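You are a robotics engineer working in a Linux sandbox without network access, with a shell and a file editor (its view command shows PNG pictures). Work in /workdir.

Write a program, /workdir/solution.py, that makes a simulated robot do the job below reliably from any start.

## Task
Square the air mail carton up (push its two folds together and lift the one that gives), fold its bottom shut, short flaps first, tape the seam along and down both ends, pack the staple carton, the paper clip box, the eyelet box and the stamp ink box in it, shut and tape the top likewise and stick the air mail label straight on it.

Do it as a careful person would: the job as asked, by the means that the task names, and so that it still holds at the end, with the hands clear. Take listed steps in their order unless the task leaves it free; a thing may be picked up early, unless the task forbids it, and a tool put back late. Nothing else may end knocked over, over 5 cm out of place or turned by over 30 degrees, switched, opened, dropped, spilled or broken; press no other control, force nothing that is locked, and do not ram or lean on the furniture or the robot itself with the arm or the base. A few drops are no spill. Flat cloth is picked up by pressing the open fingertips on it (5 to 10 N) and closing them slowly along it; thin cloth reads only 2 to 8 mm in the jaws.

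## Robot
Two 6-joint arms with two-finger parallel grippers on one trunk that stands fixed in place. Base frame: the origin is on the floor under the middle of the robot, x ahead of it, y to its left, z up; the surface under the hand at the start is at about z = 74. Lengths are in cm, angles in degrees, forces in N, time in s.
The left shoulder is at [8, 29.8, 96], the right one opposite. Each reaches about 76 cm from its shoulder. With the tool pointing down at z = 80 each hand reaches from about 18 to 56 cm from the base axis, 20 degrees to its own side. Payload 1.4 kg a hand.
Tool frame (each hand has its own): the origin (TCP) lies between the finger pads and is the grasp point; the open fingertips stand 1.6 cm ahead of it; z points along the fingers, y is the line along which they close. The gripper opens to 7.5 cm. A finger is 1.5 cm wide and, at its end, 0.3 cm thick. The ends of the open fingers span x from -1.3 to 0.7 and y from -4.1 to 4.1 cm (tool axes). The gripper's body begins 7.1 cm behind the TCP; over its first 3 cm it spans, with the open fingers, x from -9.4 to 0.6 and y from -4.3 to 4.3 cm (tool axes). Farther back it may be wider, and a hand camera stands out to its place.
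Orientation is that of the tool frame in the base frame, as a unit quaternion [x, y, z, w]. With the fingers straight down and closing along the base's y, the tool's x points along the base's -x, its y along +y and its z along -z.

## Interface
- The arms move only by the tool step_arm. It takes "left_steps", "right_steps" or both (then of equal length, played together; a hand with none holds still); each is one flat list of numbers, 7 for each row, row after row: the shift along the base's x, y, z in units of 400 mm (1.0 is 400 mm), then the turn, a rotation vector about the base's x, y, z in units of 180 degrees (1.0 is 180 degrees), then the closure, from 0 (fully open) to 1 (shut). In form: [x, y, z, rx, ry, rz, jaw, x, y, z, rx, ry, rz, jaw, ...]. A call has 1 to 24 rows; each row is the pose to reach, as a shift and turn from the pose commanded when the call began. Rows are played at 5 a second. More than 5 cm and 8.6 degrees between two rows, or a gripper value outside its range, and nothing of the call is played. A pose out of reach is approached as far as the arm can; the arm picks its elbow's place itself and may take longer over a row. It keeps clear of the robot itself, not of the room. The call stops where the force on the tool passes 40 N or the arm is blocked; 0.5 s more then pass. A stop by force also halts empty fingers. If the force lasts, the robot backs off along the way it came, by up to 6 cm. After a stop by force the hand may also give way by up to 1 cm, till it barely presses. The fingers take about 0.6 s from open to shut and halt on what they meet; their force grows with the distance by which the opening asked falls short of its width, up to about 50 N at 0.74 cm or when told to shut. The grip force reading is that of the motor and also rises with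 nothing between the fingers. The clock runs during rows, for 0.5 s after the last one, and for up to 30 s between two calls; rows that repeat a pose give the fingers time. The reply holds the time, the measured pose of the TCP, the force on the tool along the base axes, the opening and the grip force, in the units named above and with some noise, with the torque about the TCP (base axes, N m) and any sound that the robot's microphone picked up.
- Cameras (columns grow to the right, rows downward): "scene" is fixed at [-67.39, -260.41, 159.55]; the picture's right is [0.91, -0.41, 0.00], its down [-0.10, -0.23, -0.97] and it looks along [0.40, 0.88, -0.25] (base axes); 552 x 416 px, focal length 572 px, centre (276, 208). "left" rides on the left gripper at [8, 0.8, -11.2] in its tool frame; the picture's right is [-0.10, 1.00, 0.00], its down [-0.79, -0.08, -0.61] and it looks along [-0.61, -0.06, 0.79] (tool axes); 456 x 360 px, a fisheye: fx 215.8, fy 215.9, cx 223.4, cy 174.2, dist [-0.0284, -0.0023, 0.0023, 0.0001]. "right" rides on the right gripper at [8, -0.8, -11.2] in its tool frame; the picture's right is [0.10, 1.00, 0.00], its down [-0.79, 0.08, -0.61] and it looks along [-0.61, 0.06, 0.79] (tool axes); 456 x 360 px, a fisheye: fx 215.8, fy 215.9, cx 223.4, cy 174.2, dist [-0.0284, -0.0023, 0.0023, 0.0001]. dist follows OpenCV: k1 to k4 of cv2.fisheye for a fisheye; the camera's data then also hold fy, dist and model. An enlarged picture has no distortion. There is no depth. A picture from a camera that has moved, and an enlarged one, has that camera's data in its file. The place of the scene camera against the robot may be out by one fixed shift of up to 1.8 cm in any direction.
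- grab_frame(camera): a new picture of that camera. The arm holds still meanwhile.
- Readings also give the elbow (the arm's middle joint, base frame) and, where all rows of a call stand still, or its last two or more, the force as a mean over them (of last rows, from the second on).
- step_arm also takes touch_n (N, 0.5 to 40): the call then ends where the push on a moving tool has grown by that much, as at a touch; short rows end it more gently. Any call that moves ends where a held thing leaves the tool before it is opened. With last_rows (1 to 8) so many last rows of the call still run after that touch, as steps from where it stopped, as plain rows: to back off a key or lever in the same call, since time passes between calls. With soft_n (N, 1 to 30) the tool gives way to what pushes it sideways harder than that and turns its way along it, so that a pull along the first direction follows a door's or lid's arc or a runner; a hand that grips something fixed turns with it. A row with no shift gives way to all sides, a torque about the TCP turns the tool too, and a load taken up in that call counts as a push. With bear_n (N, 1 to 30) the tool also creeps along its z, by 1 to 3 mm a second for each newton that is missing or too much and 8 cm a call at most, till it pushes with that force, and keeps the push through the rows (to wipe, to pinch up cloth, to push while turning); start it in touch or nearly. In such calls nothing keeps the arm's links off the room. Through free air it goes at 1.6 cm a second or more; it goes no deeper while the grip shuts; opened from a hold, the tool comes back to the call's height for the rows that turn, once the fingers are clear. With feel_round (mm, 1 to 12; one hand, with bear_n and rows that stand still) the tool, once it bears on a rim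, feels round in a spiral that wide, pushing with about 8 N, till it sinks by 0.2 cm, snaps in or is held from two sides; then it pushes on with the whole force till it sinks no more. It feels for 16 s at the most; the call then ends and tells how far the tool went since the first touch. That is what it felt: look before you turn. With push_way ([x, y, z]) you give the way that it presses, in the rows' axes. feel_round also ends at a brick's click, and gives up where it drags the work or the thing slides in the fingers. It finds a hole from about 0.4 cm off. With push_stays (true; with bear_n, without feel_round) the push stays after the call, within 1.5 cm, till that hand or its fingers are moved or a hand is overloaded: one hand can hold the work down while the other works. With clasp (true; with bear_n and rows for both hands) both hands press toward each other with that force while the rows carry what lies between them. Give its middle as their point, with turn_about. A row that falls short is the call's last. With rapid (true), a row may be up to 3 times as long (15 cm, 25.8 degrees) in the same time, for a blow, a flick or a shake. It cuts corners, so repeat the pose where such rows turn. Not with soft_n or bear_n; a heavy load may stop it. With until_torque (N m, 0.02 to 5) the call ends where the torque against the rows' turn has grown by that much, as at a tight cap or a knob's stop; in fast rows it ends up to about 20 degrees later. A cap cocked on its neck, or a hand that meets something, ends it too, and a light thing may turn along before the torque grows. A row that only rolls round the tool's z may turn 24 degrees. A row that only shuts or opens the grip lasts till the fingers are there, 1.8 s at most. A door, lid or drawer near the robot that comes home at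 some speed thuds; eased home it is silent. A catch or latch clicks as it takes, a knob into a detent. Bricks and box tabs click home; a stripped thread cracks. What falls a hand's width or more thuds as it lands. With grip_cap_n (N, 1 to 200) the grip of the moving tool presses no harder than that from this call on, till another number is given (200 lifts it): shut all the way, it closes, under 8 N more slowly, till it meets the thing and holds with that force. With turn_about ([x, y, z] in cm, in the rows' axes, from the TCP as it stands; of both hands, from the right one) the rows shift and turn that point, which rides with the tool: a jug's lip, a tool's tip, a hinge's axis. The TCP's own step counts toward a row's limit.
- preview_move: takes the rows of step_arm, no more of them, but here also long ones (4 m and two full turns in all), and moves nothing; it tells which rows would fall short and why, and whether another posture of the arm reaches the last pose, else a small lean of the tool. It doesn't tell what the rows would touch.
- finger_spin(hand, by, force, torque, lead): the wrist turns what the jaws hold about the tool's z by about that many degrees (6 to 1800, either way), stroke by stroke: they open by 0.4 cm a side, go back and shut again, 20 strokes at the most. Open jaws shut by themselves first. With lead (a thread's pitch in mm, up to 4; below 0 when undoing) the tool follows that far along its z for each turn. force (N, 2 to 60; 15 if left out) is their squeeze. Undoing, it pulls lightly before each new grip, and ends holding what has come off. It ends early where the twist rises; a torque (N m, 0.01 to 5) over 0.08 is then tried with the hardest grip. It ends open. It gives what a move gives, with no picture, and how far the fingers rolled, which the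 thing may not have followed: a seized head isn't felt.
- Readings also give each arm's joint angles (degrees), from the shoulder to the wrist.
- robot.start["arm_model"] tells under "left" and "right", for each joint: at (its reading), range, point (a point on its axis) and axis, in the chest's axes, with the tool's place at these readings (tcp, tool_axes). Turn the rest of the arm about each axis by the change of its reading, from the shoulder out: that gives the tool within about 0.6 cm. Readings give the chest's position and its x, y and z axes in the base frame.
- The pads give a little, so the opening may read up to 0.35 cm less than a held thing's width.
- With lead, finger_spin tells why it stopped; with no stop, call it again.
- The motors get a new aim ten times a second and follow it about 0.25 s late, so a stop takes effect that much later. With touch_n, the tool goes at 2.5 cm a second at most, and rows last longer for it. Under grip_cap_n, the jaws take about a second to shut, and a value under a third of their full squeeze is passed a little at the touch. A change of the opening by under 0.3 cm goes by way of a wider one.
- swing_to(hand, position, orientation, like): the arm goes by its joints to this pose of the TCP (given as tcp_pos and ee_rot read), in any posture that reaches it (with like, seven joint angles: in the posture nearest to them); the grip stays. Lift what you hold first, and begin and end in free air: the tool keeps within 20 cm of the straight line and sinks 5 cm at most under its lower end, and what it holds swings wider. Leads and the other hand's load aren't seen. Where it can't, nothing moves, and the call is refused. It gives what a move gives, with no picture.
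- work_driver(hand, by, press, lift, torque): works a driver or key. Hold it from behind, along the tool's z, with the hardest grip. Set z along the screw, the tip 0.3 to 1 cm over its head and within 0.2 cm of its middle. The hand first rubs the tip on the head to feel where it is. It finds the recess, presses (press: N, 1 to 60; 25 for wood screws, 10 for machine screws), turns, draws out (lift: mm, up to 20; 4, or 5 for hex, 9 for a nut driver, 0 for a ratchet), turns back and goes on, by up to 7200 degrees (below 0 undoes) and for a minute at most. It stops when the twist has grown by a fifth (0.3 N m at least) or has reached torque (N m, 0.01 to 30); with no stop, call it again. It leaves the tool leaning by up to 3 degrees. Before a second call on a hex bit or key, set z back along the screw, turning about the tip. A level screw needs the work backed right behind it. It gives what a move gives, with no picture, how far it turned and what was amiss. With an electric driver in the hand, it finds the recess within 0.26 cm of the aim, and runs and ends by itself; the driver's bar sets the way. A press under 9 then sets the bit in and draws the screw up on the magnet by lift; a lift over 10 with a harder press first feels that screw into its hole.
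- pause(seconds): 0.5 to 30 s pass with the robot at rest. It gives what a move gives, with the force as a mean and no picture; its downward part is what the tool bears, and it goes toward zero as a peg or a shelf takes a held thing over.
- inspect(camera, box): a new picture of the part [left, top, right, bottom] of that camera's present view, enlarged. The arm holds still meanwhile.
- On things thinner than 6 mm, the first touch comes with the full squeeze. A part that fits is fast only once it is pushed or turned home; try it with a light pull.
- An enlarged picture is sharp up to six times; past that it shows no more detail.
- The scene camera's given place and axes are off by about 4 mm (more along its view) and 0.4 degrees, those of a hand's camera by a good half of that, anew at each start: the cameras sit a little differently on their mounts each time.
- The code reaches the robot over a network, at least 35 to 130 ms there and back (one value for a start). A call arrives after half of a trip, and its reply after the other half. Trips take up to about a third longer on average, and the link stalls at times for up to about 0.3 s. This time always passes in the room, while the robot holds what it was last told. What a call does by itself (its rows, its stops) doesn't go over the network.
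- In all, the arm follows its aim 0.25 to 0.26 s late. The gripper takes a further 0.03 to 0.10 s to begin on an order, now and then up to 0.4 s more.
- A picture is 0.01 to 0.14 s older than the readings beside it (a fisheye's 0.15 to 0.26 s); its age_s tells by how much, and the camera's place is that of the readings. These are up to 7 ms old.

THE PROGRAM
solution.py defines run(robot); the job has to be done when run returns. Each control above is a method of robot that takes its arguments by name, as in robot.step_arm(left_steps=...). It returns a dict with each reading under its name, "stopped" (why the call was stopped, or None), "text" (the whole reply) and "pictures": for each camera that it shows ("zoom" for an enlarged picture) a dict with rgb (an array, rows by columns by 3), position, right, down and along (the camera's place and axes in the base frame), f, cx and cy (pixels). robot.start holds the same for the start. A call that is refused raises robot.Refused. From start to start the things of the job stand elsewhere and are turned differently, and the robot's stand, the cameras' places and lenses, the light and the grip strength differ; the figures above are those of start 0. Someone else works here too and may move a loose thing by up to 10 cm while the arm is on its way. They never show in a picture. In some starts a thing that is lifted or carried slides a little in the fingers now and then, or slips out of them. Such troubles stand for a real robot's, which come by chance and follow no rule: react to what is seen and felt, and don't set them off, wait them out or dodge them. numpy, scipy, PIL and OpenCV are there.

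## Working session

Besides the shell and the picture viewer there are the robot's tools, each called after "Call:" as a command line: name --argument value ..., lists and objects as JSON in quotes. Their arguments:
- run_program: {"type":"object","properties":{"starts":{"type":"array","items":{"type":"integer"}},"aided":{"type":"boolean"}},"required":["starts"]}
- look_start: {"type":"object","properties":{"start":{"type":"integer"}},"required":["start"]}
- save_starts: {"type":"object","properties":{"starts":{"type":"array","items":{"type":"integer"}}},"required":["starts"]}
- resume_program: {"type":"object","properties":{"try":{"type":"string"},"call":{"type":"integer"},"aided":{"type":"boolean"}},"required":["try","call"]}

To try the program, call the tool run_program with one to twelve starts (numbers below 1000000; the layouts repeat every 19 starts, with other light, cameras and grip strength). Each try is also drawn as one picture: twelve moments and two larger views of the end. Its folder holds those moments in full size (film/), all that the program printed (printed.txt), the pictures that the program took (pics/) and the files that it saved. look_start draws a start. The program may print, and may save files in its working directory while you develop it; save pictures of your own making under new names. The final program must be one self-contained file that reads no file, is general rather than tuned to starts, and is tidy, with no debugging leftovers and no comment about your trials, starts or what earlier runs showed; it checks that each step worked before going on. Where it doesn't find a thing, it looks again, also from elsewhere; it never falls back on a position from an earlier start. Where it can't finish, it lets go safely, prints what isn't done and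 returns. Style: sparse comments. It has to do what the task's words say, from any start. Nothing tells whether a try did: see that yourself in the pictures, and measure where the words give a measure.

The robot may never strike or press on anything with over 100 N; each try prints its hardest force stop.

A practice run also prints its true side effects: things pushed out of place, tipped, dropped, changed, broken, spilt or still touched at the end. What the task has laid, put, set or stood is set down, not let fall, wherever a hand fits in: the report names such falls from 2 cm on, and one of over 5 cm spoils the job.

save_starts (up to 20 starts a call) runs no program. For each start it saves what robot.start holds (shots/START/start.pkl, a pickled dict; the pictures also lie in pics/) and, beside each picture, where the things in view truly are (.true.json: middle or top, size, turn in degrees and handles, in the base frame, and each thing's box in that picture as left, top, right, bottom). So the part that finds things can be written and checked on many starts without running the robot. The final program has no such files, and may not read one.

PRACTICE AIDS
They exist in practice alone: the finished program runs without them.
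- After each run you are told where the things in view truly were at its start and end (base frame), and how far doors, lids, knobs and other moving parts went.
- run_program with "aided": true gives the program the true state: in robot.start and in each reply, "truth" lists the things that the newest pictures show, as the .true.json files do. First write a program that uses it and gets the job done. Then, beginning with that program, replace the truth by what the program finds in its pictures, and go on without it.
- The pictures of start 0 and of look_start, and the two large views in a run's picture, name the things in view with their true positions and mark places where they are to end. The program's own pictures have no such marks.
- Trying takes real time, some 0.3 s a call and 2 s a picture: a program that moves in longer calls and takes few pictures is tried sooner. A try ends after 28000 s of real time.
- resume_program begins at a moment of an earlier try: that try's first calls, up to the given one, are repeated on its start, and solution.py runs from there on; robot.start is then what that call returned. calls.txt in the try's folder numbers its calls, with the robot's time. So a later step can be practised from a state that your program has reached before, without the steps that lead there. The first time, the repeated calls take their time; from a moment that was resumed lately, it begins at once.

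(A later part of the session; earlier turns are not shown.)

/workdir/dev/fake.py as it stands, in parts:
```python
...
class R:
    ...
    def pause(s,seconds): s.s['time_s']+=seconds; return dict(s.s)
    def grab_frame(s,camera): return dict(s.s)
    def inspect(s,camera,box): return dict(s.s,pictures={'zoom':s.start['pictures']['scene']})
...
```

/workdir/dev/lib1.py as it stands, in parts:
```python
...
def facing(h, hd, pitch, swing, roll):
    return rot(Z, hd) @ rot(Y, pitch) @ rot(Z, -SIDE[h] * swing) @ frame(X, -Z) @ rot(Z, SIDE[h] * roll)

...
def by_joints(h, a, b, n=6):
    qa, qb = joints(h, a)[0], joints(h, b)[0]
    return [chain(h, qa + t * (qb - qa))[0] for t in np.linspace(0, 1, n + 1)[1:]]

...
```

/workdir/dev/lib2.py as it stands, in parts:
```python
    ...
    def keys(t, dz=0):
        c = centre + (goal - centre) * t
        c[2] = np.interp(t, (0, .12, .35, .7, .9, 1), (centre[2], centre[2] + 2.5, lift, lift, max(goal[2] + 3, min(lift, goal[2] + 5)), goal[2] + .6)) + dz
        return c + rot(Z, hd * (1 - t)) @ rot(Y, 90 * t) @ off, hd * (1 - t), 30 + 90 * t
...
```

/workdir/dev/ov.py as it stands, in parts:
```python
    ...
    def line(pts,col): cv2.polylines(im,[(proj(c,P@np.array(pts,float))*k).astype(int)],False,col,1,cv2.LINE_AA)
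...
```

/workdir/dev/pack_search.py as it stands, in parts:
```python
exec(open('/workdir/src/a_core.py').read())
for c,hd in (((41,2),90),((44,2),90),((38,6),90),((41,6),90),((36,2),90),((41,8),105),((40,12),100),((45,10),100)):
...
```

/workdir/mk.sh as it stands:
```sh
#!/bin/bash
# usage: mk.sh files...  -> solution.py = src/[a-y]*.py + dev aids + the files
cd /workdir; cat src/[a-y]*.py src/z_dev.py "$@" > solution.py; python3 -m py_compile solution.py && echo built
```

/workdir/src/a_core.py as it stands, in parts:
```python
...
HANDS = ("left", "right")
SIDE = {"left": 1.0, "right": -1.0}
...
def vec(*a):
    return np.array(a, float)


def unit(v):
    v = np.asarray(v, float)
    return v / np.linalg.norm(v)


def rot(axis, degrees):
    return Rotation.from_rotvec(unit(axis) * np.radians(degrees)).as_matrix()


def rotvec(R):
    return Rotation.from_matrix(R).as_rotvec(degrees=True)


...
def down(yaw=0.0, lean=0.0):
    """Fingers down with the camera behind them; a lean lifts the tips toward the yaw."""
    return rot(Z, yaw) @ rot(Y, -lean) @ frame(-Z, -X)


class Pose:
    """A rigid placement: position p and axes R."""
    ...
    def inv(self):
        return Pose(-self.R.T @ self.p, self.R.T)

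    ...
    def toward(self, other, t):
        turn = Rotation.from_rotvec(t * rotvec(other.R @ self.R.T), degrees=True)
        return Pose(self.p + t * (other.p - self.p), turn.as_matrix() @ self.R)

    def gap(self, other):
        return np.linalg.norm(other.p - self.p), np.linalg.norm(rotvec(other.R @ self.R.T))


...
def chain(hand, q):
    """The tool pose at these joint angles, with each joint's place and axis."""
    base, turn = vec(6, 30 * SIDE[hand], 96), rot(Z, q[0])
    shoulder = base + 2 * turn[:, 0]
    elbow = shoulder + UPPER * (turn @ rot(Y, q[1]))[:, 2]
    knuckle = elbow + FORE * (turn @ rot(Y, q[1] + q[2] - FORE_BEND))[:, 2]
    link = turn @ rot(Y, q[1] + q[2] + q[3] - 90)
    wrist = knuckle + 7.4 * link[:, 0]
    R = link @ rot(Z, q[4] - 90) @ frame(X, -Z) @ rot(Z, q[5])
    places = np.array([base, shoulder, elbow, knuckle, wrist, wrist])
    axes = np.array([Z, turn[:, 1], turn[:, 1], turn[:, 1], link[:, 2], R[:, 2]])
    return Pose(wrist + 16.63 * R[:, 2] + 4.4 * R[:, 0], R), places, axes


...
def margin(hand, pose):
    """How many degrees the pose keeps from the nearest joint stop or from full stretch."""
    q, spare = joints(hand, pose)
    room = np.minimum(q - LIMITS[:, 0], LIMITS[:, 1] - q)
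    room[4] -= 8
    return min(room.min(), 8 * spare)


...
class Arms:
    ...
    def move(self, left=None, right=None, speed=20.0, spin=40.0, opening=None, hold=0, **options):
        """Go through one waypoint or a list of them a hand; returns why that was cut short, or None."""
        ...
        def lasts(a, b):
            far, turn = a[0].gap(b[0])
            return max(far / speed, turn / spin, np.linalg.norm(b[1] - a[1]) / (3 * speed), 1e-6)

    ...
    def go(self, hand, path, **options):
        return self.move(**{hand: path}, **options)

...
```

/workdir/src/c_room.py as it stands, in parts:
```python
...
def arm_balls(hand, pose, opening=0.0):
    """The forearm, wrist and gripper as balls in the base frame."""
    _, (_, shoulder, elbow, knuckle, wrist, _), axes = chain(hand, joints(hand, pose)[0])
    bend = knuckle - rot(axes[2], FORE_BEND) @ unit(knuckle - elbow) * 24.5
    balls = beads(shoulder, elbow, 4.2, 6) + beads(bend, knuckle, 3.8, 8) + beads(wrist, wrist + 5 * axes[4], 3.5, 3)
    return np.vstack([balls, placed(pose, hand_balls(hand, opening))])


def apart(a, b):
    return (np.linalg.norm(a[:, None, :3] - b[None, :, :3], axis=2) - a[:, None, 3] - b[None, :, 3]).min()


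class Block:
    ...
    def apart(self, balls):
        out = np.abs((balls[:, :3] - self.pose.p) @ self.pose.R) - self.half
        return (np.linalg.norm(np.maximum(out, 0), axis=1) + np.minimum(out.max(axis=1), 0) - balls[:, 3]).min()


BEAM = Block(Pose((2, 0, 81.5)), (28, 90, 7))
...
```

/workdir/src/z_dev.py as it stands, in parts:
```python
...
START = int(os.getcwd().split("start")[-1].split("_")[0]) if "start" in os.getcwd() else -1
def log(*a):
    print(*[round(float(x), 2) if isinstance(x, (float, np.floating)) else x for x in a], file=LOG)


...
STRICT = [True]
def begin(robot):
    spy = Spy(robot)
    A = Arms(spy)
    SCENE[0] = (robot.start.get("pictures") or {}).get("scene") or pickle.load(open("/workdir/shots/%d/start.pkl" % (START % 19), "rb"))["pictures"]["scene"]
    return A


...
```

View /workdir/pics/m.png

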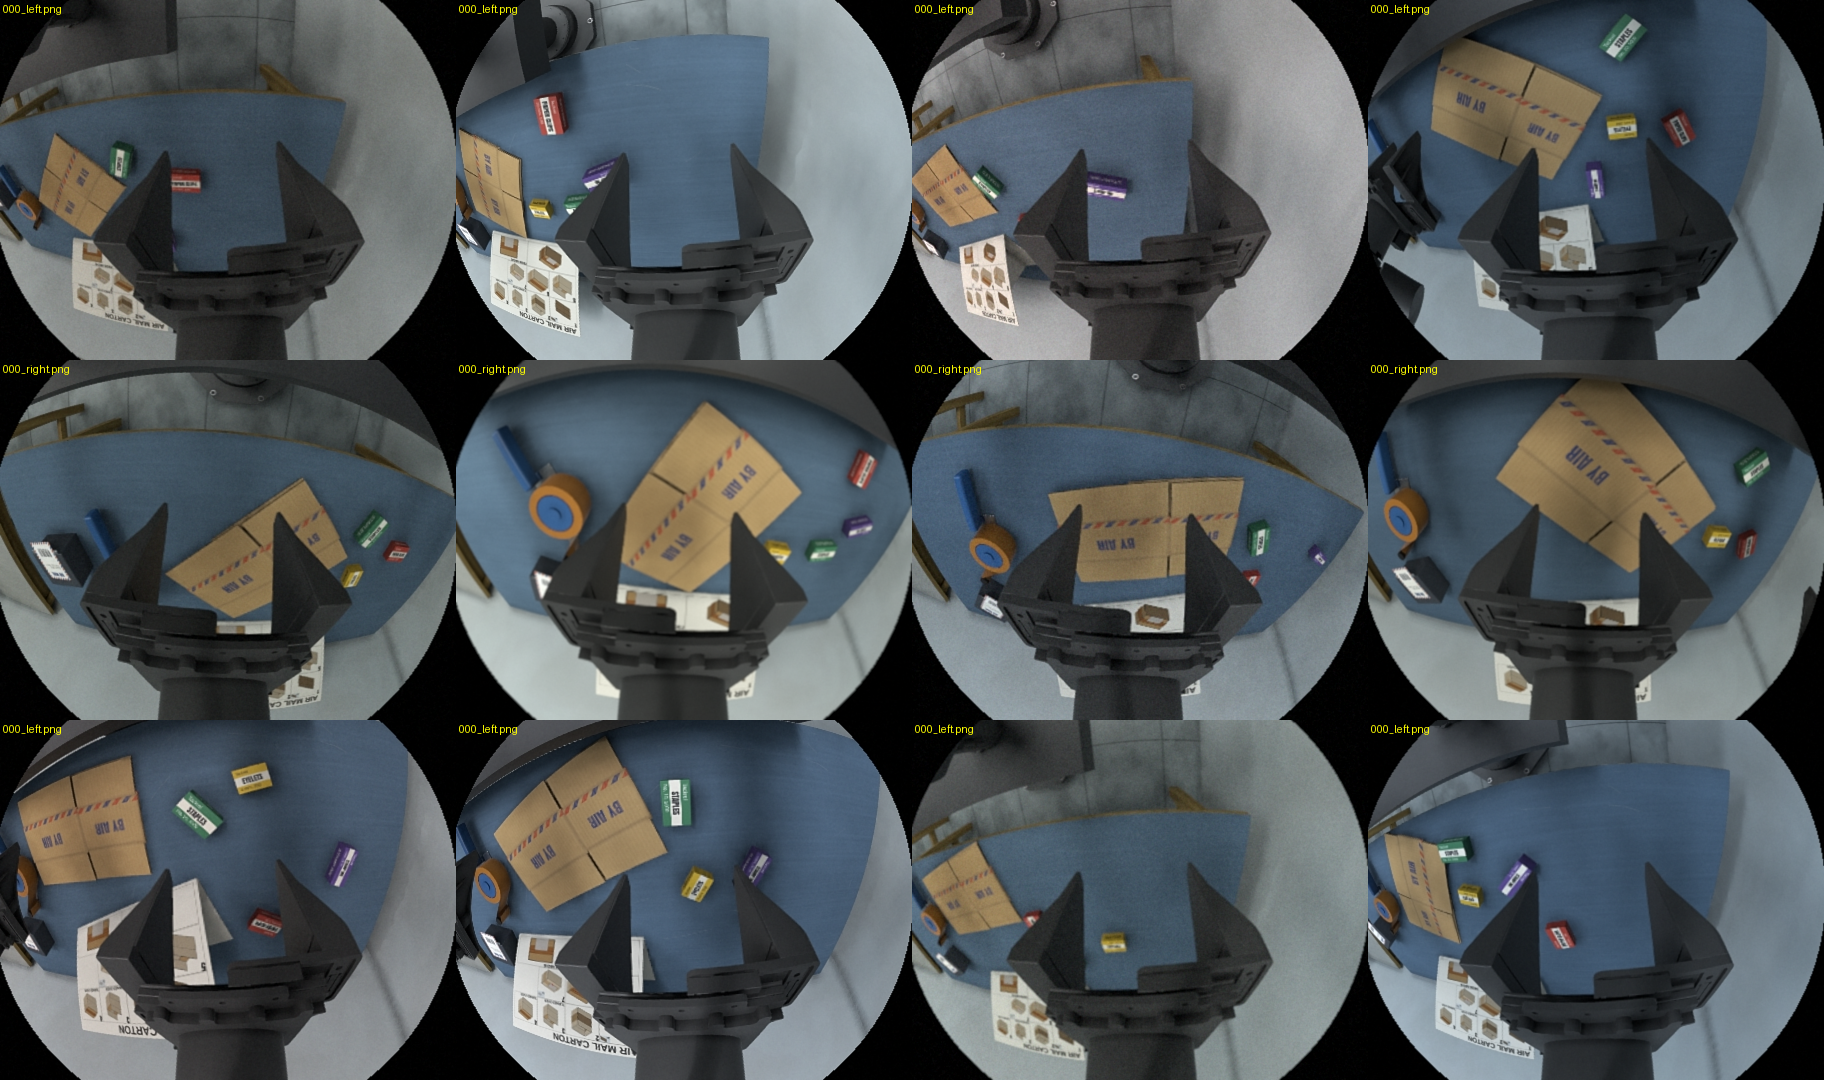

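```bash
cd /workdir && python3 - <<'E'
s=open('src/a_core.py').read()
s=s.replace('''def rot(axis, degrees):
    return Rotation.from_rotvec(unit(axis) * np.radians(degrees)).as_matrix()
''','''def rot(axis, degrees):
    return cv2.Rodrigues(unit(axis) * np.radians(degrees))[0]


def turn(rotation_vector):
    return cv2.Rodrigues(np.radians(rotation_vector))[0]
''').replace('''        turn = Rotation.from_rotvec(t * rotvec(other.R @ self.R.T), degrees=True)
        return Pose(self.p + t * (other.p - self.p), turn.as_matrix() @ self.R)''','''        return Pose(self.p + t * (other.p - self.p), turn(t * rotvec(other.R @ self.R.T)) @ self.R)''')
s=s.replace("base, turn = vec(6, 30 * SIDE[hand], 96), rot(Z, q[0])","base, plane = vec(6, 30 * SIDE[hand], 96), rot(Z, q[0])").replace("turn[:, ","plane[:, ").replace("(turn @ rot","(plane @ rot").replace("link = turn @","link = plane @")
s=s.replace("""            far, turn = a[0].gap(b[0])
            return max(far / speed, turn / spin,""","""            far, angle = a[0].gap(b[0])
            return max(far / speed, angle / spin,""")
open('src/a_core.py','w').write(s)
E
grep -n "turn" src/a_core.py
cat > dev/e21.py <<'E'
def keep(A, camera, tag):
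    r = A.robot.grab_frame(camera=camera); pic = dict(r["pictures"][camera]); rgb = pic.pop("rgb")
    d = dict(tag=tag, camera=camera, pic=pic, png=cv2.imencode(".png", rgb)[1], truth=dict(A.robot.truth), fresh=list(A.robot.fresh), read={k: v for k, v in r.items() if k.startswith(("left", "right"))})
    pickle.dump(d, open("v_%03d.pkl" % A.robot.n, "wb"))

def run(robot):
    A = begin(robot); STRICT[0] = False
    rng = np.random.default_rng(START)
    def safe(h, a, b):
        other = [o for o in HANDS if o != h][0]; OB = arm_balls(other, A.want[other], 7.5)
        for P in by_joints(h, a, b, 8):
            B = arm_balls(h, P, 0)
            if margin(h, P) < 8 or (B[:, 2] - B[:, 3]).min() < 85 or BEAM.apart(B[6:]) < 3 or apart(B, OB) < 4 or ((B[:, 0] + B[:, 3]) - .55 * (B[:, 2] - 74)).max() > 42 or B[:, 1].max() > 55: return False
        return True
    home = {h: Pose((28, SIDE[h] * 36, 102), down(0, 8)) for h in HANDS}
    A.move(**{h: by_joints(h, A.want[h], home[h]) for h in HANDS}, opening=0, hold=2)
    for c in ("scene", *HANDS): keep(A, c, "home")
    for tag, p, yaw, lean in (("out", (38, 34, 107), 0, 38), ("in", (31, 19.5, 105), 52, 38)):
        A.move(**{h: by_joints(h, A.want[h], Pose(vec(*p) * (1, SIDE[h], 1), down(-SIDE[h] * yaw, lean))) for h in HANDS}, hold=2)
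        for c in ("scene", *HANDS): keep(A, c, tag)
    A.move(**{h: by_joints(h, A.want[h], home[h]) for h in HANDS}, hold=2)
    for h in HANDS:
        keep(A, h, "home"); done = 0
        for _ in range(6000):
            P = Pose((rng.uniform(26, 46), SIDE[h] * rng.uniform(-5, 42), rng.uniform(87, 102)), facing(h, rng.uniform(-30, 20) * SIDE[h], rng.uniform(15, 115), rng.uniform(-20, 60), rng.choice((-90, 0, 90)) + rng.uniform(-15, 15)))
            d = P.inv() @ vec(44, 5 * SIDE[h], 74) - (8, 0, -11.2); a = np.degrees(np.arctan2(-d[0], d[2])); b = abs(np.degrees(np.arcsin(d[1] / np.linalg.norm(d))))
            if not (5 < a < 30 and b < 30 or 5 < a < 55 and 25 < b < 42) or margin(h, P) < 15 or not safe(h, A.want[h], P) or not safe(h, P, home[h]): continue
            A.go(h, by_joints(h, A.want[h], P), hold=2); keep(A, h, "cal"); done += 1
            if done == 16: break
        A.go(h, by_joints(h, A.want[h], home[h]), hold=2); keep(A, h, "home"); log(h, done)
E
./mk.sh dev/lib1.py dev/e21.py; sed -i 's/def grab_frame(s,camera): return dict(s.s)/def grab_frame(s,camera): return dict(s.s)/' dev/fake.py; time python3 dev/fake.py 4 500
```

```text
18:    return np.array(a, float)
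23:    return v / np.linalg.norm(v)
27:    return cv2.Rodrigues(unit(axis) * np.radians(degrees))[0]
30:def turn(rotation_vector):
31:    return cv2.Rodrigues(np.radians(rotation_vector))[0]
35:    return Rotation.from_matrix(R).as_rotvec(degrees=True)
39:    return (angle + period / 2) % period - period / 2
43:    return np.degrees(np.arctan2(v[1], v[0]))
47:    return vec(np.cos(np.radians(degrees)), np.sin(np.radians(degrees)), 0)
54:    return np.column_stack([x, np.cross(z, x), z])
59:    return rot(Z, yaw) @ rot(Y, -lean) @ frame(-Z, -X)
70:            return Pose(self.p + self.R @ other.p, self.R @ other.R)
71:        return self.p + np.asarray(other, float) @ self.R.T
74:        return Pose(-self.R.T @ self.p, self.R.T)
77:        return Pose(self.p + d, self.R)
79:    def turned(self, axis, degrees, about=None):
82:        return Pose(about + Q @ (self.p - about), Q @ self.R)
85:        return Pose(self.p + t * (other.p - self.p), turn(t * rotvec(other.R @ self.R.T)) @ self.R)
88:        return np.linalg.norm(other.p - self.p), np.linalg.norm(rotvec(other.R @ self.R.T))
120:    return vec(q1, q2, q3, q4, 90 + swing, roll), UPPER + FORE - d
134:    return Pose(wrist + 16.63 * R[:, 2] + 4.4 * R[:, 0], R), places, axes
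154:    return reached
159:    return Pose(point - R @ TIP, R)
167:    return min(room.min(), 8 * spare)
173:    return min(points[:, 2].min() - TABLE, np.maximum(points[:, 0] - 13, points[:, 2] - 90).min())
190:        return Pose(self.last[hand + "_tcp_pos"], Rotation.from_quat(self.last[hand + "_ee_rot"]).as_matrix())
193:        return self.pose(hand) @ TIP
196:        return np.array(self.last.get(hand + "_mean force", self.last[hand + "_force"]))
199:        return self.last[hand + "_gripper_width"]
205:        """Go through one waypoint or a list of them a hand; returns why that was cut short, or None."""
216:            return max(far / speed, angle / spin, np.linalg.norm(b[1] - a[1]) / (3 * speed), 1e-6)
237:        return why
258:                return why
259:        return None
262:        return self.move(**{hand: path}, **options)
265:        return self.go(hand, self.want[hand].shifted(by), **options)
269:        return self.width(hand)
built
left 16
right 16

real	0m1.930s
user	0m1.948s
sys	0m0.081s
```

Call:
run_program --starts '[4,9,6,42]' --aided true

```text
start 4: the program ran to its end; ended at 163 s after 89 calls; force stops 0; side effects: none; picture: runs/042_start4/film.png
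truly, at the start (base frame, cm): staple carton middle [28.8, 49.4, 75.5], turned -51.0 degrees; air mail carton inside top [35.5, 17.0, 81.3], turned -90.0 degrees; paper clip box middle [38.0, 52.9, 75.2], turned 113.0 degrees; eyelet box middle [51.8, 34.5, 75.4], turned 41.0 degrees; stamp ink box middle [52.1, 46.6, 75.7], turned -137.0 degrees; air mail label middle [53.5, -35.0, 81.5], turned -90.0 degrees; air mail carton back bottom flap middle [31.4, 3.0, 75.1], turned to 0.0 degrees (shut 90.0, open 0.0); air mail carton right bottom flap middle [31.8, -0.5, 74.4], turned to -0.0 degrees (shut 90.0, open 0.0); air mail carton back wall middle [40.0, 3.0, 75.1], turned to 178.0 degrees (shut 90.0, open 0.0); air mail carton front bottom flap middle [31.4, 17.0, 74.2], turned to 0.0 degrees (shut 90.0, open 0.0); air mail carton right wall middle [40.0, -0.5, 74.4], turned to 2.0 degrees (shut 90.0, open 0.0); air mail carton left bottom flap middle [31.8, 20.5, 74.8], turned to 0.0 degrees (shut 90.0, open 0.0); air mail carton left wall middle [40.0, 20.5, 74.8], turned to 2.0 degrees (shut 90.0, open 0.0); air mail carton back top flap middle [48.6, 3.0, 75.1], turned to 0.0 degrees (shut 90.0, open 0.0); air mail carton front top flap middle [48.6, 17.0, 74.2], turned to 0.0 degrees (shut 90.0, open 0.0); air mail carton left top flap middle [48.2, 20.5, 74.8], turned to 0.0 degrees (shut 90.0, open 0.0)
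truly, at the end (base frame, cm): staple carton middle [28.8, 49.4, 75.5], turned -51.0 degrees; air mail carton inside top [35.5, 17.0, 81.3], turned -90.0 degrees; paper clip box middle [38.0, 52.9, 75.2], turned 113.0 degrees; eyelet box middle [51.8, 34.5, 75.4], turned 41.0 degrees; stamp ink box middle [52.1, 46.6, 75.7], turned -137.0 degrees; air mail label middle [53.5, -35.0, 81.5], turned -90.0 degrees; air mail carton left bottom flap middle [31.8, 20.5, 74.8], turned to 0.0 degrees (shut 90.0, open 0.0); blue tape gun middle [39.9, -21.6, 76.9], turned 10.0 degrees; air mail carton left wall middle [40.0, 20.5, 74.8], turned to 2.0 degrees (shut 90.0, open 0.0); air mail carton front bottom flap middle [31.4, 17.0, 74.2], turned to 0.0 degrees (shut 90.0, open 0.0); air mail carton left top flap middle [48.2, 20.5, 74.8], turned to 0.0 degrees (shut 90.0, open 0.0); label feeder middle [56.1, -35.0, 77.7], turned -90.0 degrees; air mail carton back bottom flap middle [31.4, 3.0, 75.1], turned to 0.0 degrees (shut 90.0, open 0.0); air mail carton back wall middle [40.0, 3.0, 75.1], turned to 178.0 degrees (shut 90.0, open 0.0); air mail carton right bottom flap middle [31.8, -0.5, 74.4], turned to -0.0 degrees (shut 90.0, open 0.0)
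truly, parts that move: air mail carton back bottom flap turns from 90 (shut) to 0 (open) degrees: 0 at the start, 0 to 0 on the way, 0 at the end; air mail carton right bottom flap turns from 90 (shut) to 0 (open) degrees: -0 at the start, -0 to -0 on the way, -0 at the end; air mail carton back wall turns from 90 (shut) to 0 (open) degrees: 178 at the start, 178 to 178 on the way, 178 at the end; air mail carton front bottom flap turns from 90 (shut) to 0 (open) degrees: 0 at the start, 0 to 0 on the way, 0 at the end; air mail carton right wall turns from 90 (shut) to 0 (open) degrees: 2 at the start, 2 to 2 on the way, 2 at the end; air mail carton left bottom flap turns from 90 (shut) to 0 (open) degrees: 0 at the start, 0 to 0 on the way, 0 at the end; air mail carton left wall turns from 90 (shut) to 0 (open) degrees: 2 at the start, 2 to 2 on the way, 2 at the end; air mail carton back top flap turns from 90 (shut) to 0 (open) degrees: 0 at the start, 0 to 0 on the way, 0 at the end

start 9: the program ran to its end; ended at 132 s after 85 calls; force stops 0; side effects: none; picture: runs/042_start9/film.png
truly, at the start (base frame, cm): air mail carton middle [47.9, 2.1, 74.2], turned -77.0 degrees; staple carton middle [45.9, 19.0, 75.5], turned 29.0 degrees; air mail carton inside top [43.5, 1.1, 81.3], turned -77.0 degrees; paper clip box middle [61.3, 25.3, 75.2], turned -172.0 degrees; eyelet box middle [73.9, 23.0, 75.4], turned 3.0 degrees; stamp ink box middle [49.0, 47.8, 75.7], turned 71.0 degrees; air mail label middle [76.5, -45.4, 81.5], turned -125.0 degrees; air mail carton back bottom flap middle [42.8, -13.5, 75.1], turned to 0.0 degrees (shut 90.0, open 0.0); air mail carton right bottom flap middle [43.9, -16.8, 74.4], turned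 to -0.0 degrees (shut 90.0, open 0.0); air mail carton front bottom flap middle [39.5, 0.1, 74.2], turned to 0.0 degrees (shut 90.0, open 0.0); air mail carton left bottom flap middle [39.0, 3.6, 74.8], turned to 0.0 degrees (shut 90.0, open 0.0); air mail carton back wall middle [51.1, -11.5, 75.1], turned to 178.0 degrees (shut 90.0, open 0.0); air mail carton right wall middle [52.0, -14.9, 74.4], turned to 2.0 degrees (shut 90.0, open 0.0); air mail carton left wall middle [47.1, 5.5, 74.8], turned to 2.0 degrees (shut 90.0, open 0.0); air mail carton back top flap middle [59.5, -9.5, 75.1], turned to 0.0 degrees (shut 90.0, open 0.0); air mail carton right top flap middle [60.0, -13.0, 74.4], turned to -0.0 degrees (shut 90.0, open 0.0)
truly, at the end (base frame, cm): air mail carton middle [47.9, 2.1, 74.2], turned -77.0 degrees; staple carton middle [45.9, 19.0, 75.5], turned 29.0 degrees; air mail carton inside top [43.5, 1.1, 81.3], turned -77.0 degrees; paper clip box middle [61.3, 25.3, 75.2], turned -172.0 degrees; eyelet box middle [73.9, 23.0, 75.4], turned 3.0 degrees; stamp ink box middle [49.0, 47.8, 75.7], turned 71.0 degrees; air mail label middle [76.5, -45.4, 81.5], turned -125.0 degrees; blue tape gun middle [52.1, -40.3, 76.9], turned 1.0 degrees; air mail carton right bottom flap middle [43.9, -16.8, 74.4], turned to -0.0 degrees (shut 90.0, open 0.0); air mail carton back bottom flap middle [42.8, -13.5, 75.1], turned to 0.0 degrees (shut 90.0, open 0.0); air mail carton right wall middle [52.0, -14.9, 74.4], turned to 2.0 degrees (shut 90.0, open 0.0); air mail carton back wall middle [51.1, -11.5, 75.1], turned to 178.0 degrees (shut 90.0, open 0.0); air mail carton left bottom flap middle [39.0, 3.6, 74.8], turned to 0.0 degrees (shut 90.0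, open 0.0)
truly, parts that move: air mail carton back bottom flap turns from 90 (shut) to 0 (open) degrees: 0 at the start, 0 to 0 on the way, 0 at the end; air mail carton right bottom flap turns from 90 (shut) to 0 (open) degrees: -0 at the start, -0 to -0 on the way, -0 at the end; air mail carton front bottom flap turns from 90 (shut) to 0 (open) degrees: 0 at the start, 0 to 0 on the way, 0 at the end; air mail carton left bottom flap turns from 90 (shut) to 0 (open) degrees: 0 at the start, 0 to 0 on the way, 0 at the end; air mail carton back wall turns from 90 (shut) to 0 (open) degrees: 178 at the start, 178 to 178 on the way, 178 at the end; air mail carton right wall turns from 90 (shut) to 0 (open) degrees: 2 at the start, 2 to 2 on the way, 2 at the end; air mail carton left wall turns from 90 (shut) to 0 (open) degrees: 2 at the start, 2 to 2 on the way, 2 at the end; air mail carton back top flap turns from 90 (shut) to 0 (open) degrees: 0 at the start, 0 to 0 on the way, 0 at the end

start 6: the program ran to its end; ended at 145 s after 85 calls; force stops 0; side effects: none; picture: runs/042_start6/film.png
truly, at the start (base frame, cm): air mail carton middle [32.2, 3.7, 74.2], turned -94.0 degrees; staple carton middle [33.9, 25.0, 75.5], turned 38.0 degrees; air mail carton inside top [27.7, 4.1, 81.3], turned -94.0 degrees; paper clip box middle [60.2, 35.9, 75.2], turned -121.0 degrees; eyelet box middle [28.7, 34.5, 75.4], turned 102.0 degrees; stamp ink box middle [46.0, 52.0, 75.7], turned -17.0 degrees; air mail label middle [57.0, -41.1, 81.5], turned -102.0 degrees; air mail carton front bottom flap middle [23.6, 4.4, 74.2], turned to 0.0 degrees (shut 90.0, open 0.0); air mail carton left bottom flap middle [24.2, 7.8, 74.8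], turned to 0.0 degrees (shut 90.0, open 0.0); air mail carton left wall middle [32.4, 7.2, 74.8], turned to 2.0 degrees (shut 90.0, open 0.0); air mail carton back wall middle [31.1, -10.2, 75.1], turned to 178.0 degrees (shut 90.0, open 0.0); air mail carton back bottom flap middle [22.5, -9.6, 75.1], turned to 0.0 degrees (shut 90.0, open 0.0); air mail carton right bottom flap middle [22.7, -13.1, 74.4], turned to -0.0 degrees (shut 90.0, open 0.0); air mail carton right wall middle [30.9, -13.8, 74.4], turned to 2.0 degrees (shut 90.0, open 0.0); air mail carton front top flap middle [40.8, 3.1, 74.2], turned to 0.0 degrees (shut 90.0, open 0.0); air mail carton left top flap middle [40.7, 6.6, 74.8], turned to 0.0 degrees (shut 90.0, open 0.0)
truly, at the end (base frame, cm): air mail carton middle [32.2, 3.7, 74.2], turned -94.0 degrees; staple carton middle [33.9, 25.0, 75.5], turned 38.0 degrees; air mail carton inside top [27.7, 4.1, 81.3], turned -94.0 degrees; paper clip box middle [60.2, 35.9, 75.2], turned -121.0 degrees; eyelet box middle [28.7, 34.5, 75.4], turned 102.0 degrees; stamp ink box middle [46.0, 52.0, 75.7], turned -17.0 degrees; air mail label middle [57.0, -41.1, 81.5], turned -102.0 degrees; blue tape gun middle [34.1, -30.4, 76.9], turned 15.0 degrees; air mail carton right wall middle [30.9, -13.8, 74.4], turned to 2.0 degrees (shut 90.0, open 0.0); air mail carton right bottom flap middle [22.7, -13.1, 74.4], turned to -0.0 degrees (shut 90.0, open 0.0); air mail carton back wall middle [31.1, -10.2, 75.1], turned to 178.0 degrees (shut 90.0, open 0.0); air mail carton back bottom flap middle [22.5, -9.6, 75.1], turned to 0.0 degrees (shut 90.0, open 0.0); air mail carton back top flap middle [39.8, -10.9, 75.1], turned to 0.0 degrees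 (shut 90.0, open 0.0); air mail carton left bottom flap middle [24.2, 7.8, 74.8], turned to 0.0 degrees (shut 90.0, open 0.0); air mail carton left wall middle [32.4, 7.2, 74.8], turned to 2.0 degrees (shut 90.0, open 0.0); label feeder middle [59.5, -41.7, 77.7], turned -102.0 degrees
truly, parts that move: air mail carton front bottom flap turns from 90 (shut) to 0 (open) degrees: 0 at the start, 0 to 0 on the way, 0 at the end; air mail carton left bottom flap turns from 90 (shut) to 0 (open) degrees: 0 at the start, 0 to 0 on the way, 0 at the end; air mail carton left wall turns from 90 (shut) to 0 (open) degrees: 2 at the start, 2 to 2 on the way, 2 at the end; air mail carton back wall turns from 90 (shut) to 0 (open) degrees: 178 at the start, 178 to 178 on the way, 178 at the end; air mail carton back bottom flap turns from 90 (shut) to 0 (open) degrees: 0 at the start, 0 to 0 on the way, 0 at the end; air mail carton right bottom flap turns from 90 (shut) to 0 (open) degrees: -0 at the start, -0 to -0 on the way, -0 at the end; air mail carton right wall turns from 90 (shut) to 0 (open) degrees: 2 at the start, 2 to 2 on the way, 2 at the end; air mail carton front top flap turns from 90 (shut) to 0 (open) degrees: 0 at the start, 0 to 0 on the way, 0 at the end

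start 42: the program ran to its end; ended at 163 s after 87 calls; force stops 0; side effects: none; picture: runs/042_start42/film.png
truly, at the start (base frame, cm): staple carton middle [28.8, 49.4, 75.5], turned -51.0 degrees; air mail carton inside top [35.5, 17.0, 81.3], turned -90.0 degrees; paper clip box middle [38.0, 52.9, 75.2], turned 113.0 degrees; eyelet box middle [51.8, 34.5, 75.4], turned 41.0 degrees; stamp ink box middle [52.1, 46.6, 75.7], turned -137.0 degrees; air mail label middle [53.5, -35.0, 81.5], turned -90.0 degrees; air mail carton back bottom flap middle [31.4, 3.0, 75.1], turned to 0.0 degrees (shut 90.0, open 0.0); air mail carton right bottom flap middle [31.8, -0.5, 74.4], turned to -0.0 degrees (shut 90.0, open 0.0); air mail carton back wall middle [40.0, 3.0, 75.1], turned to 178.0 degrees (shut 90.0, open 0.0); air mail carton left bottom flap middle [31.8, 20.5, 74.8], turned to 0.0 degrees (shut 90.0, open 0.0); air mail carton right wall middle [40.0, -0.5, 74.4], turned to 2.0 degrees (shut 90.0, open 0.0); air mail carton left wall middle [40.0, 20.5, 74.8], turned to 2.0 degrees (shut 90.0, open 0.0); air mail carton front bottom flap middle [31.4, 17.0, 74.2], turned to 0.0 degrees (shut 90.0, open 0.0); air mail carton left top flap middle [48.2, 20.5, 74.8], turned to 0.0 degrees (shut 90.0, open 0.0); air mail carton back top flap middle [48.6, 3.0, 75.1], turned to 0.0 degrees (shut 90.0, open 0.0); blue tape gun middle [39.9, -21.6, 76.9], turned 10.0 degrees
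truly, at the end (base frame, cm): staple carton middle [28.8, 49.4, 75.5], turned -51.0 degrees; air mail carton inside top [35.5, 17.0, 81.3], turned -90.0 degrees; paper clip box middle [38.0, 52.9, 75.2], turned 113.0 degrees; eyelet box middle [51.8, 34.5, 75.4], turned 41.0 degrees; stamp ink box middle [52.1, 46.6, 75.7], turned -137.0 degrees; air mail label middle [53.5, -35.0, 81.5], turned -90.0 degrees; air mail carton left bottom flap middle [31.8, 20.5, 74.8], turned to 0.0 degrees (shut 90.0, open 0.0); blue tape gun middle [39.9, -21.6, 76.9], turned 10.0 degrees; air mail carton left wall middle [40.0, 20.5, 74.8], turned to 2.0 degrees (shut 90.0, open 0.0); air mail carton front bottom flap middle [31.4, 17.0, 74.2], turned to 0.0 degrees (shut 90.0, open 0.0); air mail carton left top flap middle [48.2, 20.5, 74.8], turned to 0.0 degrees (shut 90.0, open 0.0); label feeder middle [56.1, -35.0, 77.7], turned -90.0 degrees; air mail carton back bottom flap middle [31.4, 3.0, 75.1], turned to 0.0 degrees (shut 90.0, open 0.0); air mail carton back wall middle [40.0, 3.0, 75.1], turned to 178.0 degrees (shut 90.0, open 0.0); air mail carton right bottom flap middle [31.8, -0.5, 74.4], turned to -0.0 degrees (shut 90.0, open 0.0)
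truly, parts that move: air mail carton back bottom flap turns from 90 (shut) to 0 (open) degrees: 0 at the start, 0 to 0 on the way, 0 at the end; air mail carton right bottom flap turns from 90 (shut) to 0 (open) degrees: -0 at the start, -0 to -0 on the way, -0 at the end; air mail carton back wall turns from 90 (shut) to 0 (open) degrees: 178 at the start, 178 to 178 on the way, 178 at the end; air mail carton left bottom flap turns from 90 (shut) to 0 (open) degrees: 0 at the start, 0 to 0 on the way, 0 at the end; air mail carton right wall turns from 90 (shut) to 0 (open) degrees: 2 at the start, 2 to 2 on the way, 2 at the end; air mail carton left wall turns from 90 (shut) to 0 (open) degrees: 2 at the start, 2 to 2 on the way, 2 at the end; air mail carton front bottom flap turns from 90 (shut) to 0 (open) degrees: 0 at the start, 0 to 0 on the way, 0 at the end; air mail carton left top flap turns from 90 (shut) to 0 (open) degrees: 0 at the start, 0 to 0 on the way, 0 at the end
```

```bash
cd /workdir; for d in runs/042*; do echo $d $(ls $d/v_* | wc -l); cut -c1-200 $d/log.txt; done; python3 - <<'E'
import pickle,glob,cv2,numpy as np
ims=[]
for s in (9,6):
    for f in sorted(glob.glob('runs/042_start%d/v_*.pkl'%s))[:9]:
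        d=pickle.load(open(f,'rb'))
        if d['camera']=='scene' and d['tag']!='in': continue
        im=cv2.imdecode(d['png'],1)[:,:,::-1]; ims.append(cv2.resize(im,(456,360)))
    ims.append(ims[0]*0)
cv2.imwrite('pics/m.png',np.vstack([np.hstack(ims[i:i+4]) for i in range(0,16,4)]))
E
```

```text
runs/042_start4 45
left 16
right 16
runs/042_start42 45
left 16
right 16
runs/042_start6 45
left 16
right 16
runs/042_start9 45
left 16
right 16
```

View /workdir/pics/m.png

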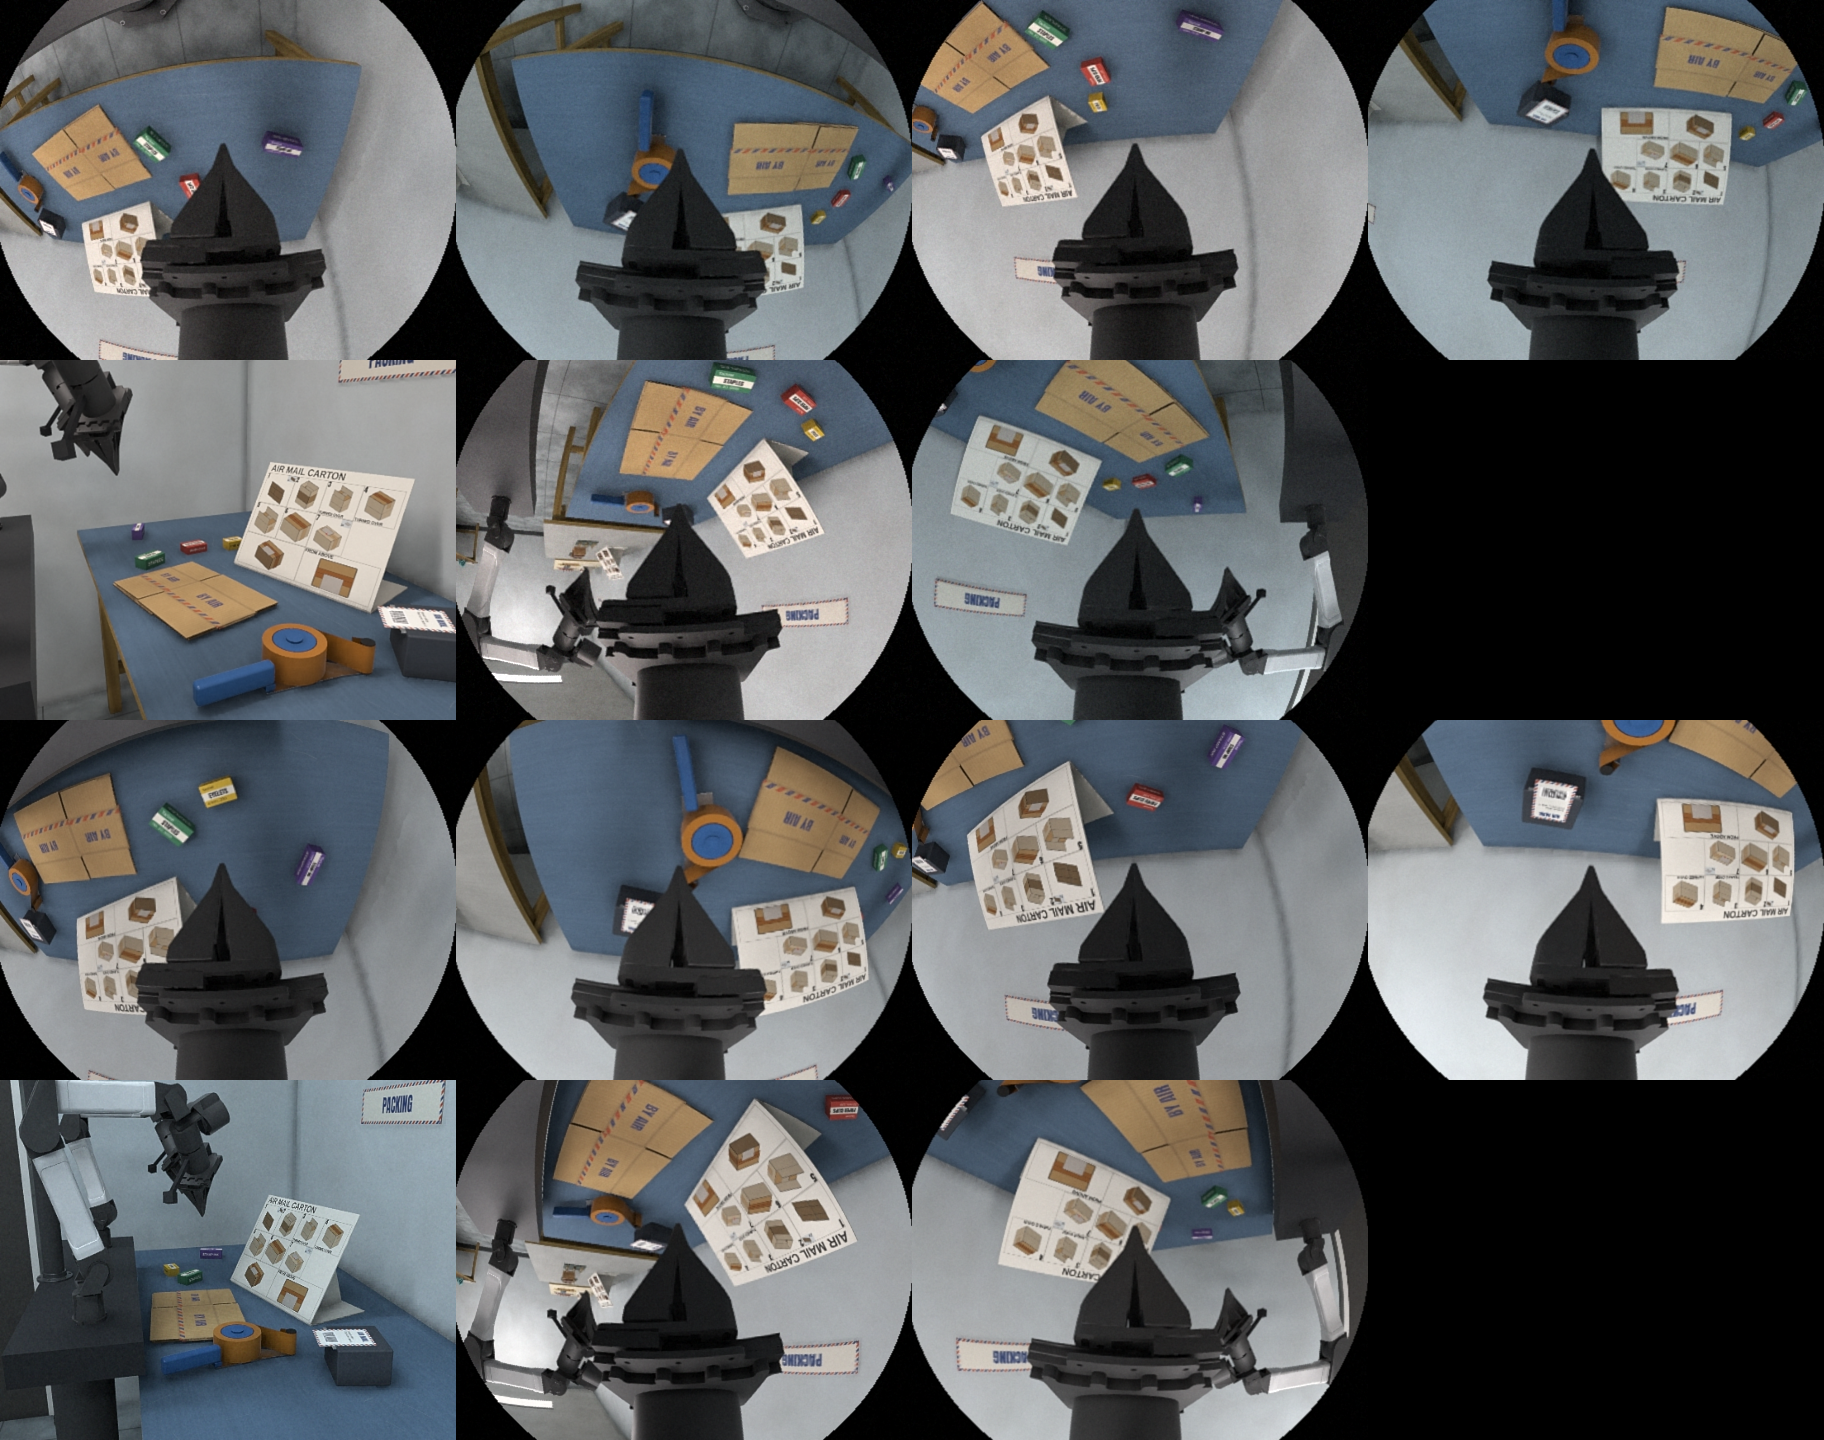

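```bash
cd /workdir
python3 - <<'E'
import pickle,glob
d=pickle.load(open(sorted(glob.glob('runs/042_start4/v_*.pkl'))[-1],'rb'))
for k in ('leaflet','label feeder','air mail label','blue tape gun','air mail carton'): print(d['truth'].get(k))
print(d['truth'].keys()); print(d['read'].keys())
E
cat > /tmp/t.py <<'E'
import pickle,json,numpy as np,cv2
import matplotlib; matplotlib.use('Agg')
E
python3 /tmp/t.py; python3 - <<'E'
import pickle,json,numpy as np,cv2
W=np.full((900,1300,3),255,np.uint8)
for s in range(19):
    st=pickle.load(open('/workdir/shots/%d/start.pkl'%s,'rb'))
    row=[]
    for c in('scene','left','right'):
        rgb=cv2.GaussianBlur(st['pictures'][c]['rgb'].astype('f4'),(0,0),1); l=np.log(rgb+4)
        c1=l[...,0]-l[...,2]; c2=l[...,1]-(l[...,0]+l[...,2])/2; b=rgb.mean(2)
        blue=(c1<-.4)&(b>30)
        if c=='scene': g=(np.abs(c1)<.3)&(b>90)
        else: g=np.zeros_like(blue); g[315:355,190:260]=1
        row.append('%s tab(%.2f %.2f %3.0f) grey(%.2f %.2f %3.0f)'%(c[0],np.median(c1[blue]),np.median(c2[blue]),np.median(b[blue]),np.median(c1[g]),np.median(c2[g]),np.median(b[g])))
        m=b>28; x=(c1-np.median(c1[blue])-.62)[m]; y=(c2-np.median(c2[blue])+.0)[m]; col=st['pictures'][c]['rgb'][m][:,::-1]
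        k=np.random.rand(len(x))<.15
        u=np.clip(600+x[k]*330,0,1299).astype(int); v=np.clip(450-y[k]*450,0,899).astype(int); W[v,u]=col[k]
    if s<8: print(s,*row)
for x in np.arange(-1.5,2.1,.5): cv2.putText(W,'%.1f'%x,(int(600+x*330)-10,890),0,.5,(0,0,0)); cv2.line(W,(int(600+x*330),0),(int(600+x*330),870),(220,220,220))
for y in np.arange(-.75,1,.25): cv2.putText(W,'%.2f'%y,(0,int(450-y*450)),0,.5,(0,0,0)); cv2.line(W,(50,int(450-y*450)),(1300,int(450-y*450)),(220,220,220))
cv2.imwrite('/workdir/pics/m.png',W)
E
```

```text
None
{'name': 'label feeder', 'centre': [56.1, -35.0, 77.7], 'size': [12.0, 11.8, 7.5], 'yaw': -90.0, 'tilt': 0, 'foot_top_z': [74.0, 81.5]}
{'name': 'air mail label', 'centre': [53.5, -35.0, 81.5], 'size': [7.6, 11.4, 0.0], 'yaw': -90.0, 'tilt': 0, 'foot_top_z': [81.4, 81.6]}
{'name': 'blue tape gun', 'centre': [39.9, -21.6, 76.9], 'size': [30.7, 12.5, 5.8], 'yaw': 10.0, 'tilt': 0, 'foot_top_z': [74.0, 79.8], 'handles': [[31.0, -24.9, 76.9]]}
{'name': 'air mail carton', 'centre': [40.0, 17.0, 74.2], 'size': [21.0, 10.1, 0.4], 'yaw': -90.0, 'tilt': 0, 'foot_top_z': [74.0, 74.3]}
dict_keys(['staple carton', 'inside', 'paper clip box', 'eyelet box', 'stamp ink box', 'air mail label', 'back bottom flap', 'right bottom flap', 'back wall', 'front bottom flap', 'right wall', 'left bottom flap', 'left wall', 'back top flap', 'front top flap', 'left top flap', 'blue tape gun', 'label feeder', 'air mail carton', 'right top flap'])
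dict_keys([])
0 s tab(-0.44 0.04  87) grey(-0.11 0.03 146) l tab(-0.57 0.02  53) grey(0.01 0.00  49) r tab(-0.41 0.02  88) grey(-0.06 0.01  27)
1 s tab(-0.45 0.03  88) grey(-0.06 0.03 169) l tab(-0.42 0.03  72) grey(-0.04 0.02  28) r tab(-0.41 0.03  83) grey(-0.04 0.01  42)
2 s tab(-0.87 0.06  57) grey(0.01 0.03 141) l tab(-0.65 0.02  40) grey(0.03 0.01  36) r tab(-0.41 0.05  71) grey(-0.01 0.03  32)
3 s tab(-0.41 0.03  87) grey(-0.06 0.02 132) l tab(-0.46 0.03  65) grey(-0.09 0.01  31) r tab(-0.42 0.01  88) grey(-0.05 -0.00  37)
4 s tab(-0.85 0.04  64) grey(-0.01 0.02 157) l tab(-0.64 0.00  44) grey(0.11 -0.01  49) r tab(-0.80 0.02  81) grey(0.02 0.01  46)
5 s tab(-0.86 0.06  79) grey(-0.02 0.04 179) l tab(-0.42 0.03 102) grey(-0.05 0.02  59) r tab(-0.47 0.06  46) grey(0.01 0.03  46)
6 s tab(-0.52 0.03  95) grey(-0.17 0.03 149) l tab(-0.41 0.02  42) grey(0.01 -0.01  47) r tab(-0.44 0.02  38) grey(0.01 -0.01  44)
7 s tab(-0.46 0.02  87) grey(-0.11 0.02 141) l tab(-0.45 0.02  84) grey(-0.06 -0.00  61) r tab(-0.49 0.03  89) grey(-0.12 0.01  42)Traceback (most recent call last):
  File "/tmp/t.py", line 2, in <module>
    import matplotlib; matplotlib.use('Agg')
    ^^^^^^^^^^^^^^^^^
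ModuleNotFoundError: No module named 'matplotlib'
numpy/_core/fromnumeric.py:3860: RuntimeWarning: Mean of empty slice.
  return _methods._mean(a, axis=axis, dtype=dtype,
numpy/_core/_methods.py:144: RuntimeWarning: invalid value encountered in divide
  ret = ret.dtype.type(ret / rcount)
<stdin>:15: RuntimeWarning: invalid value encountered in cast
Traceback (most recent call last):
  File "<stdin>", line 15, in <module>
IndexError: index -9223372036854775808 is out of bounds for axis 0 with size 900
```

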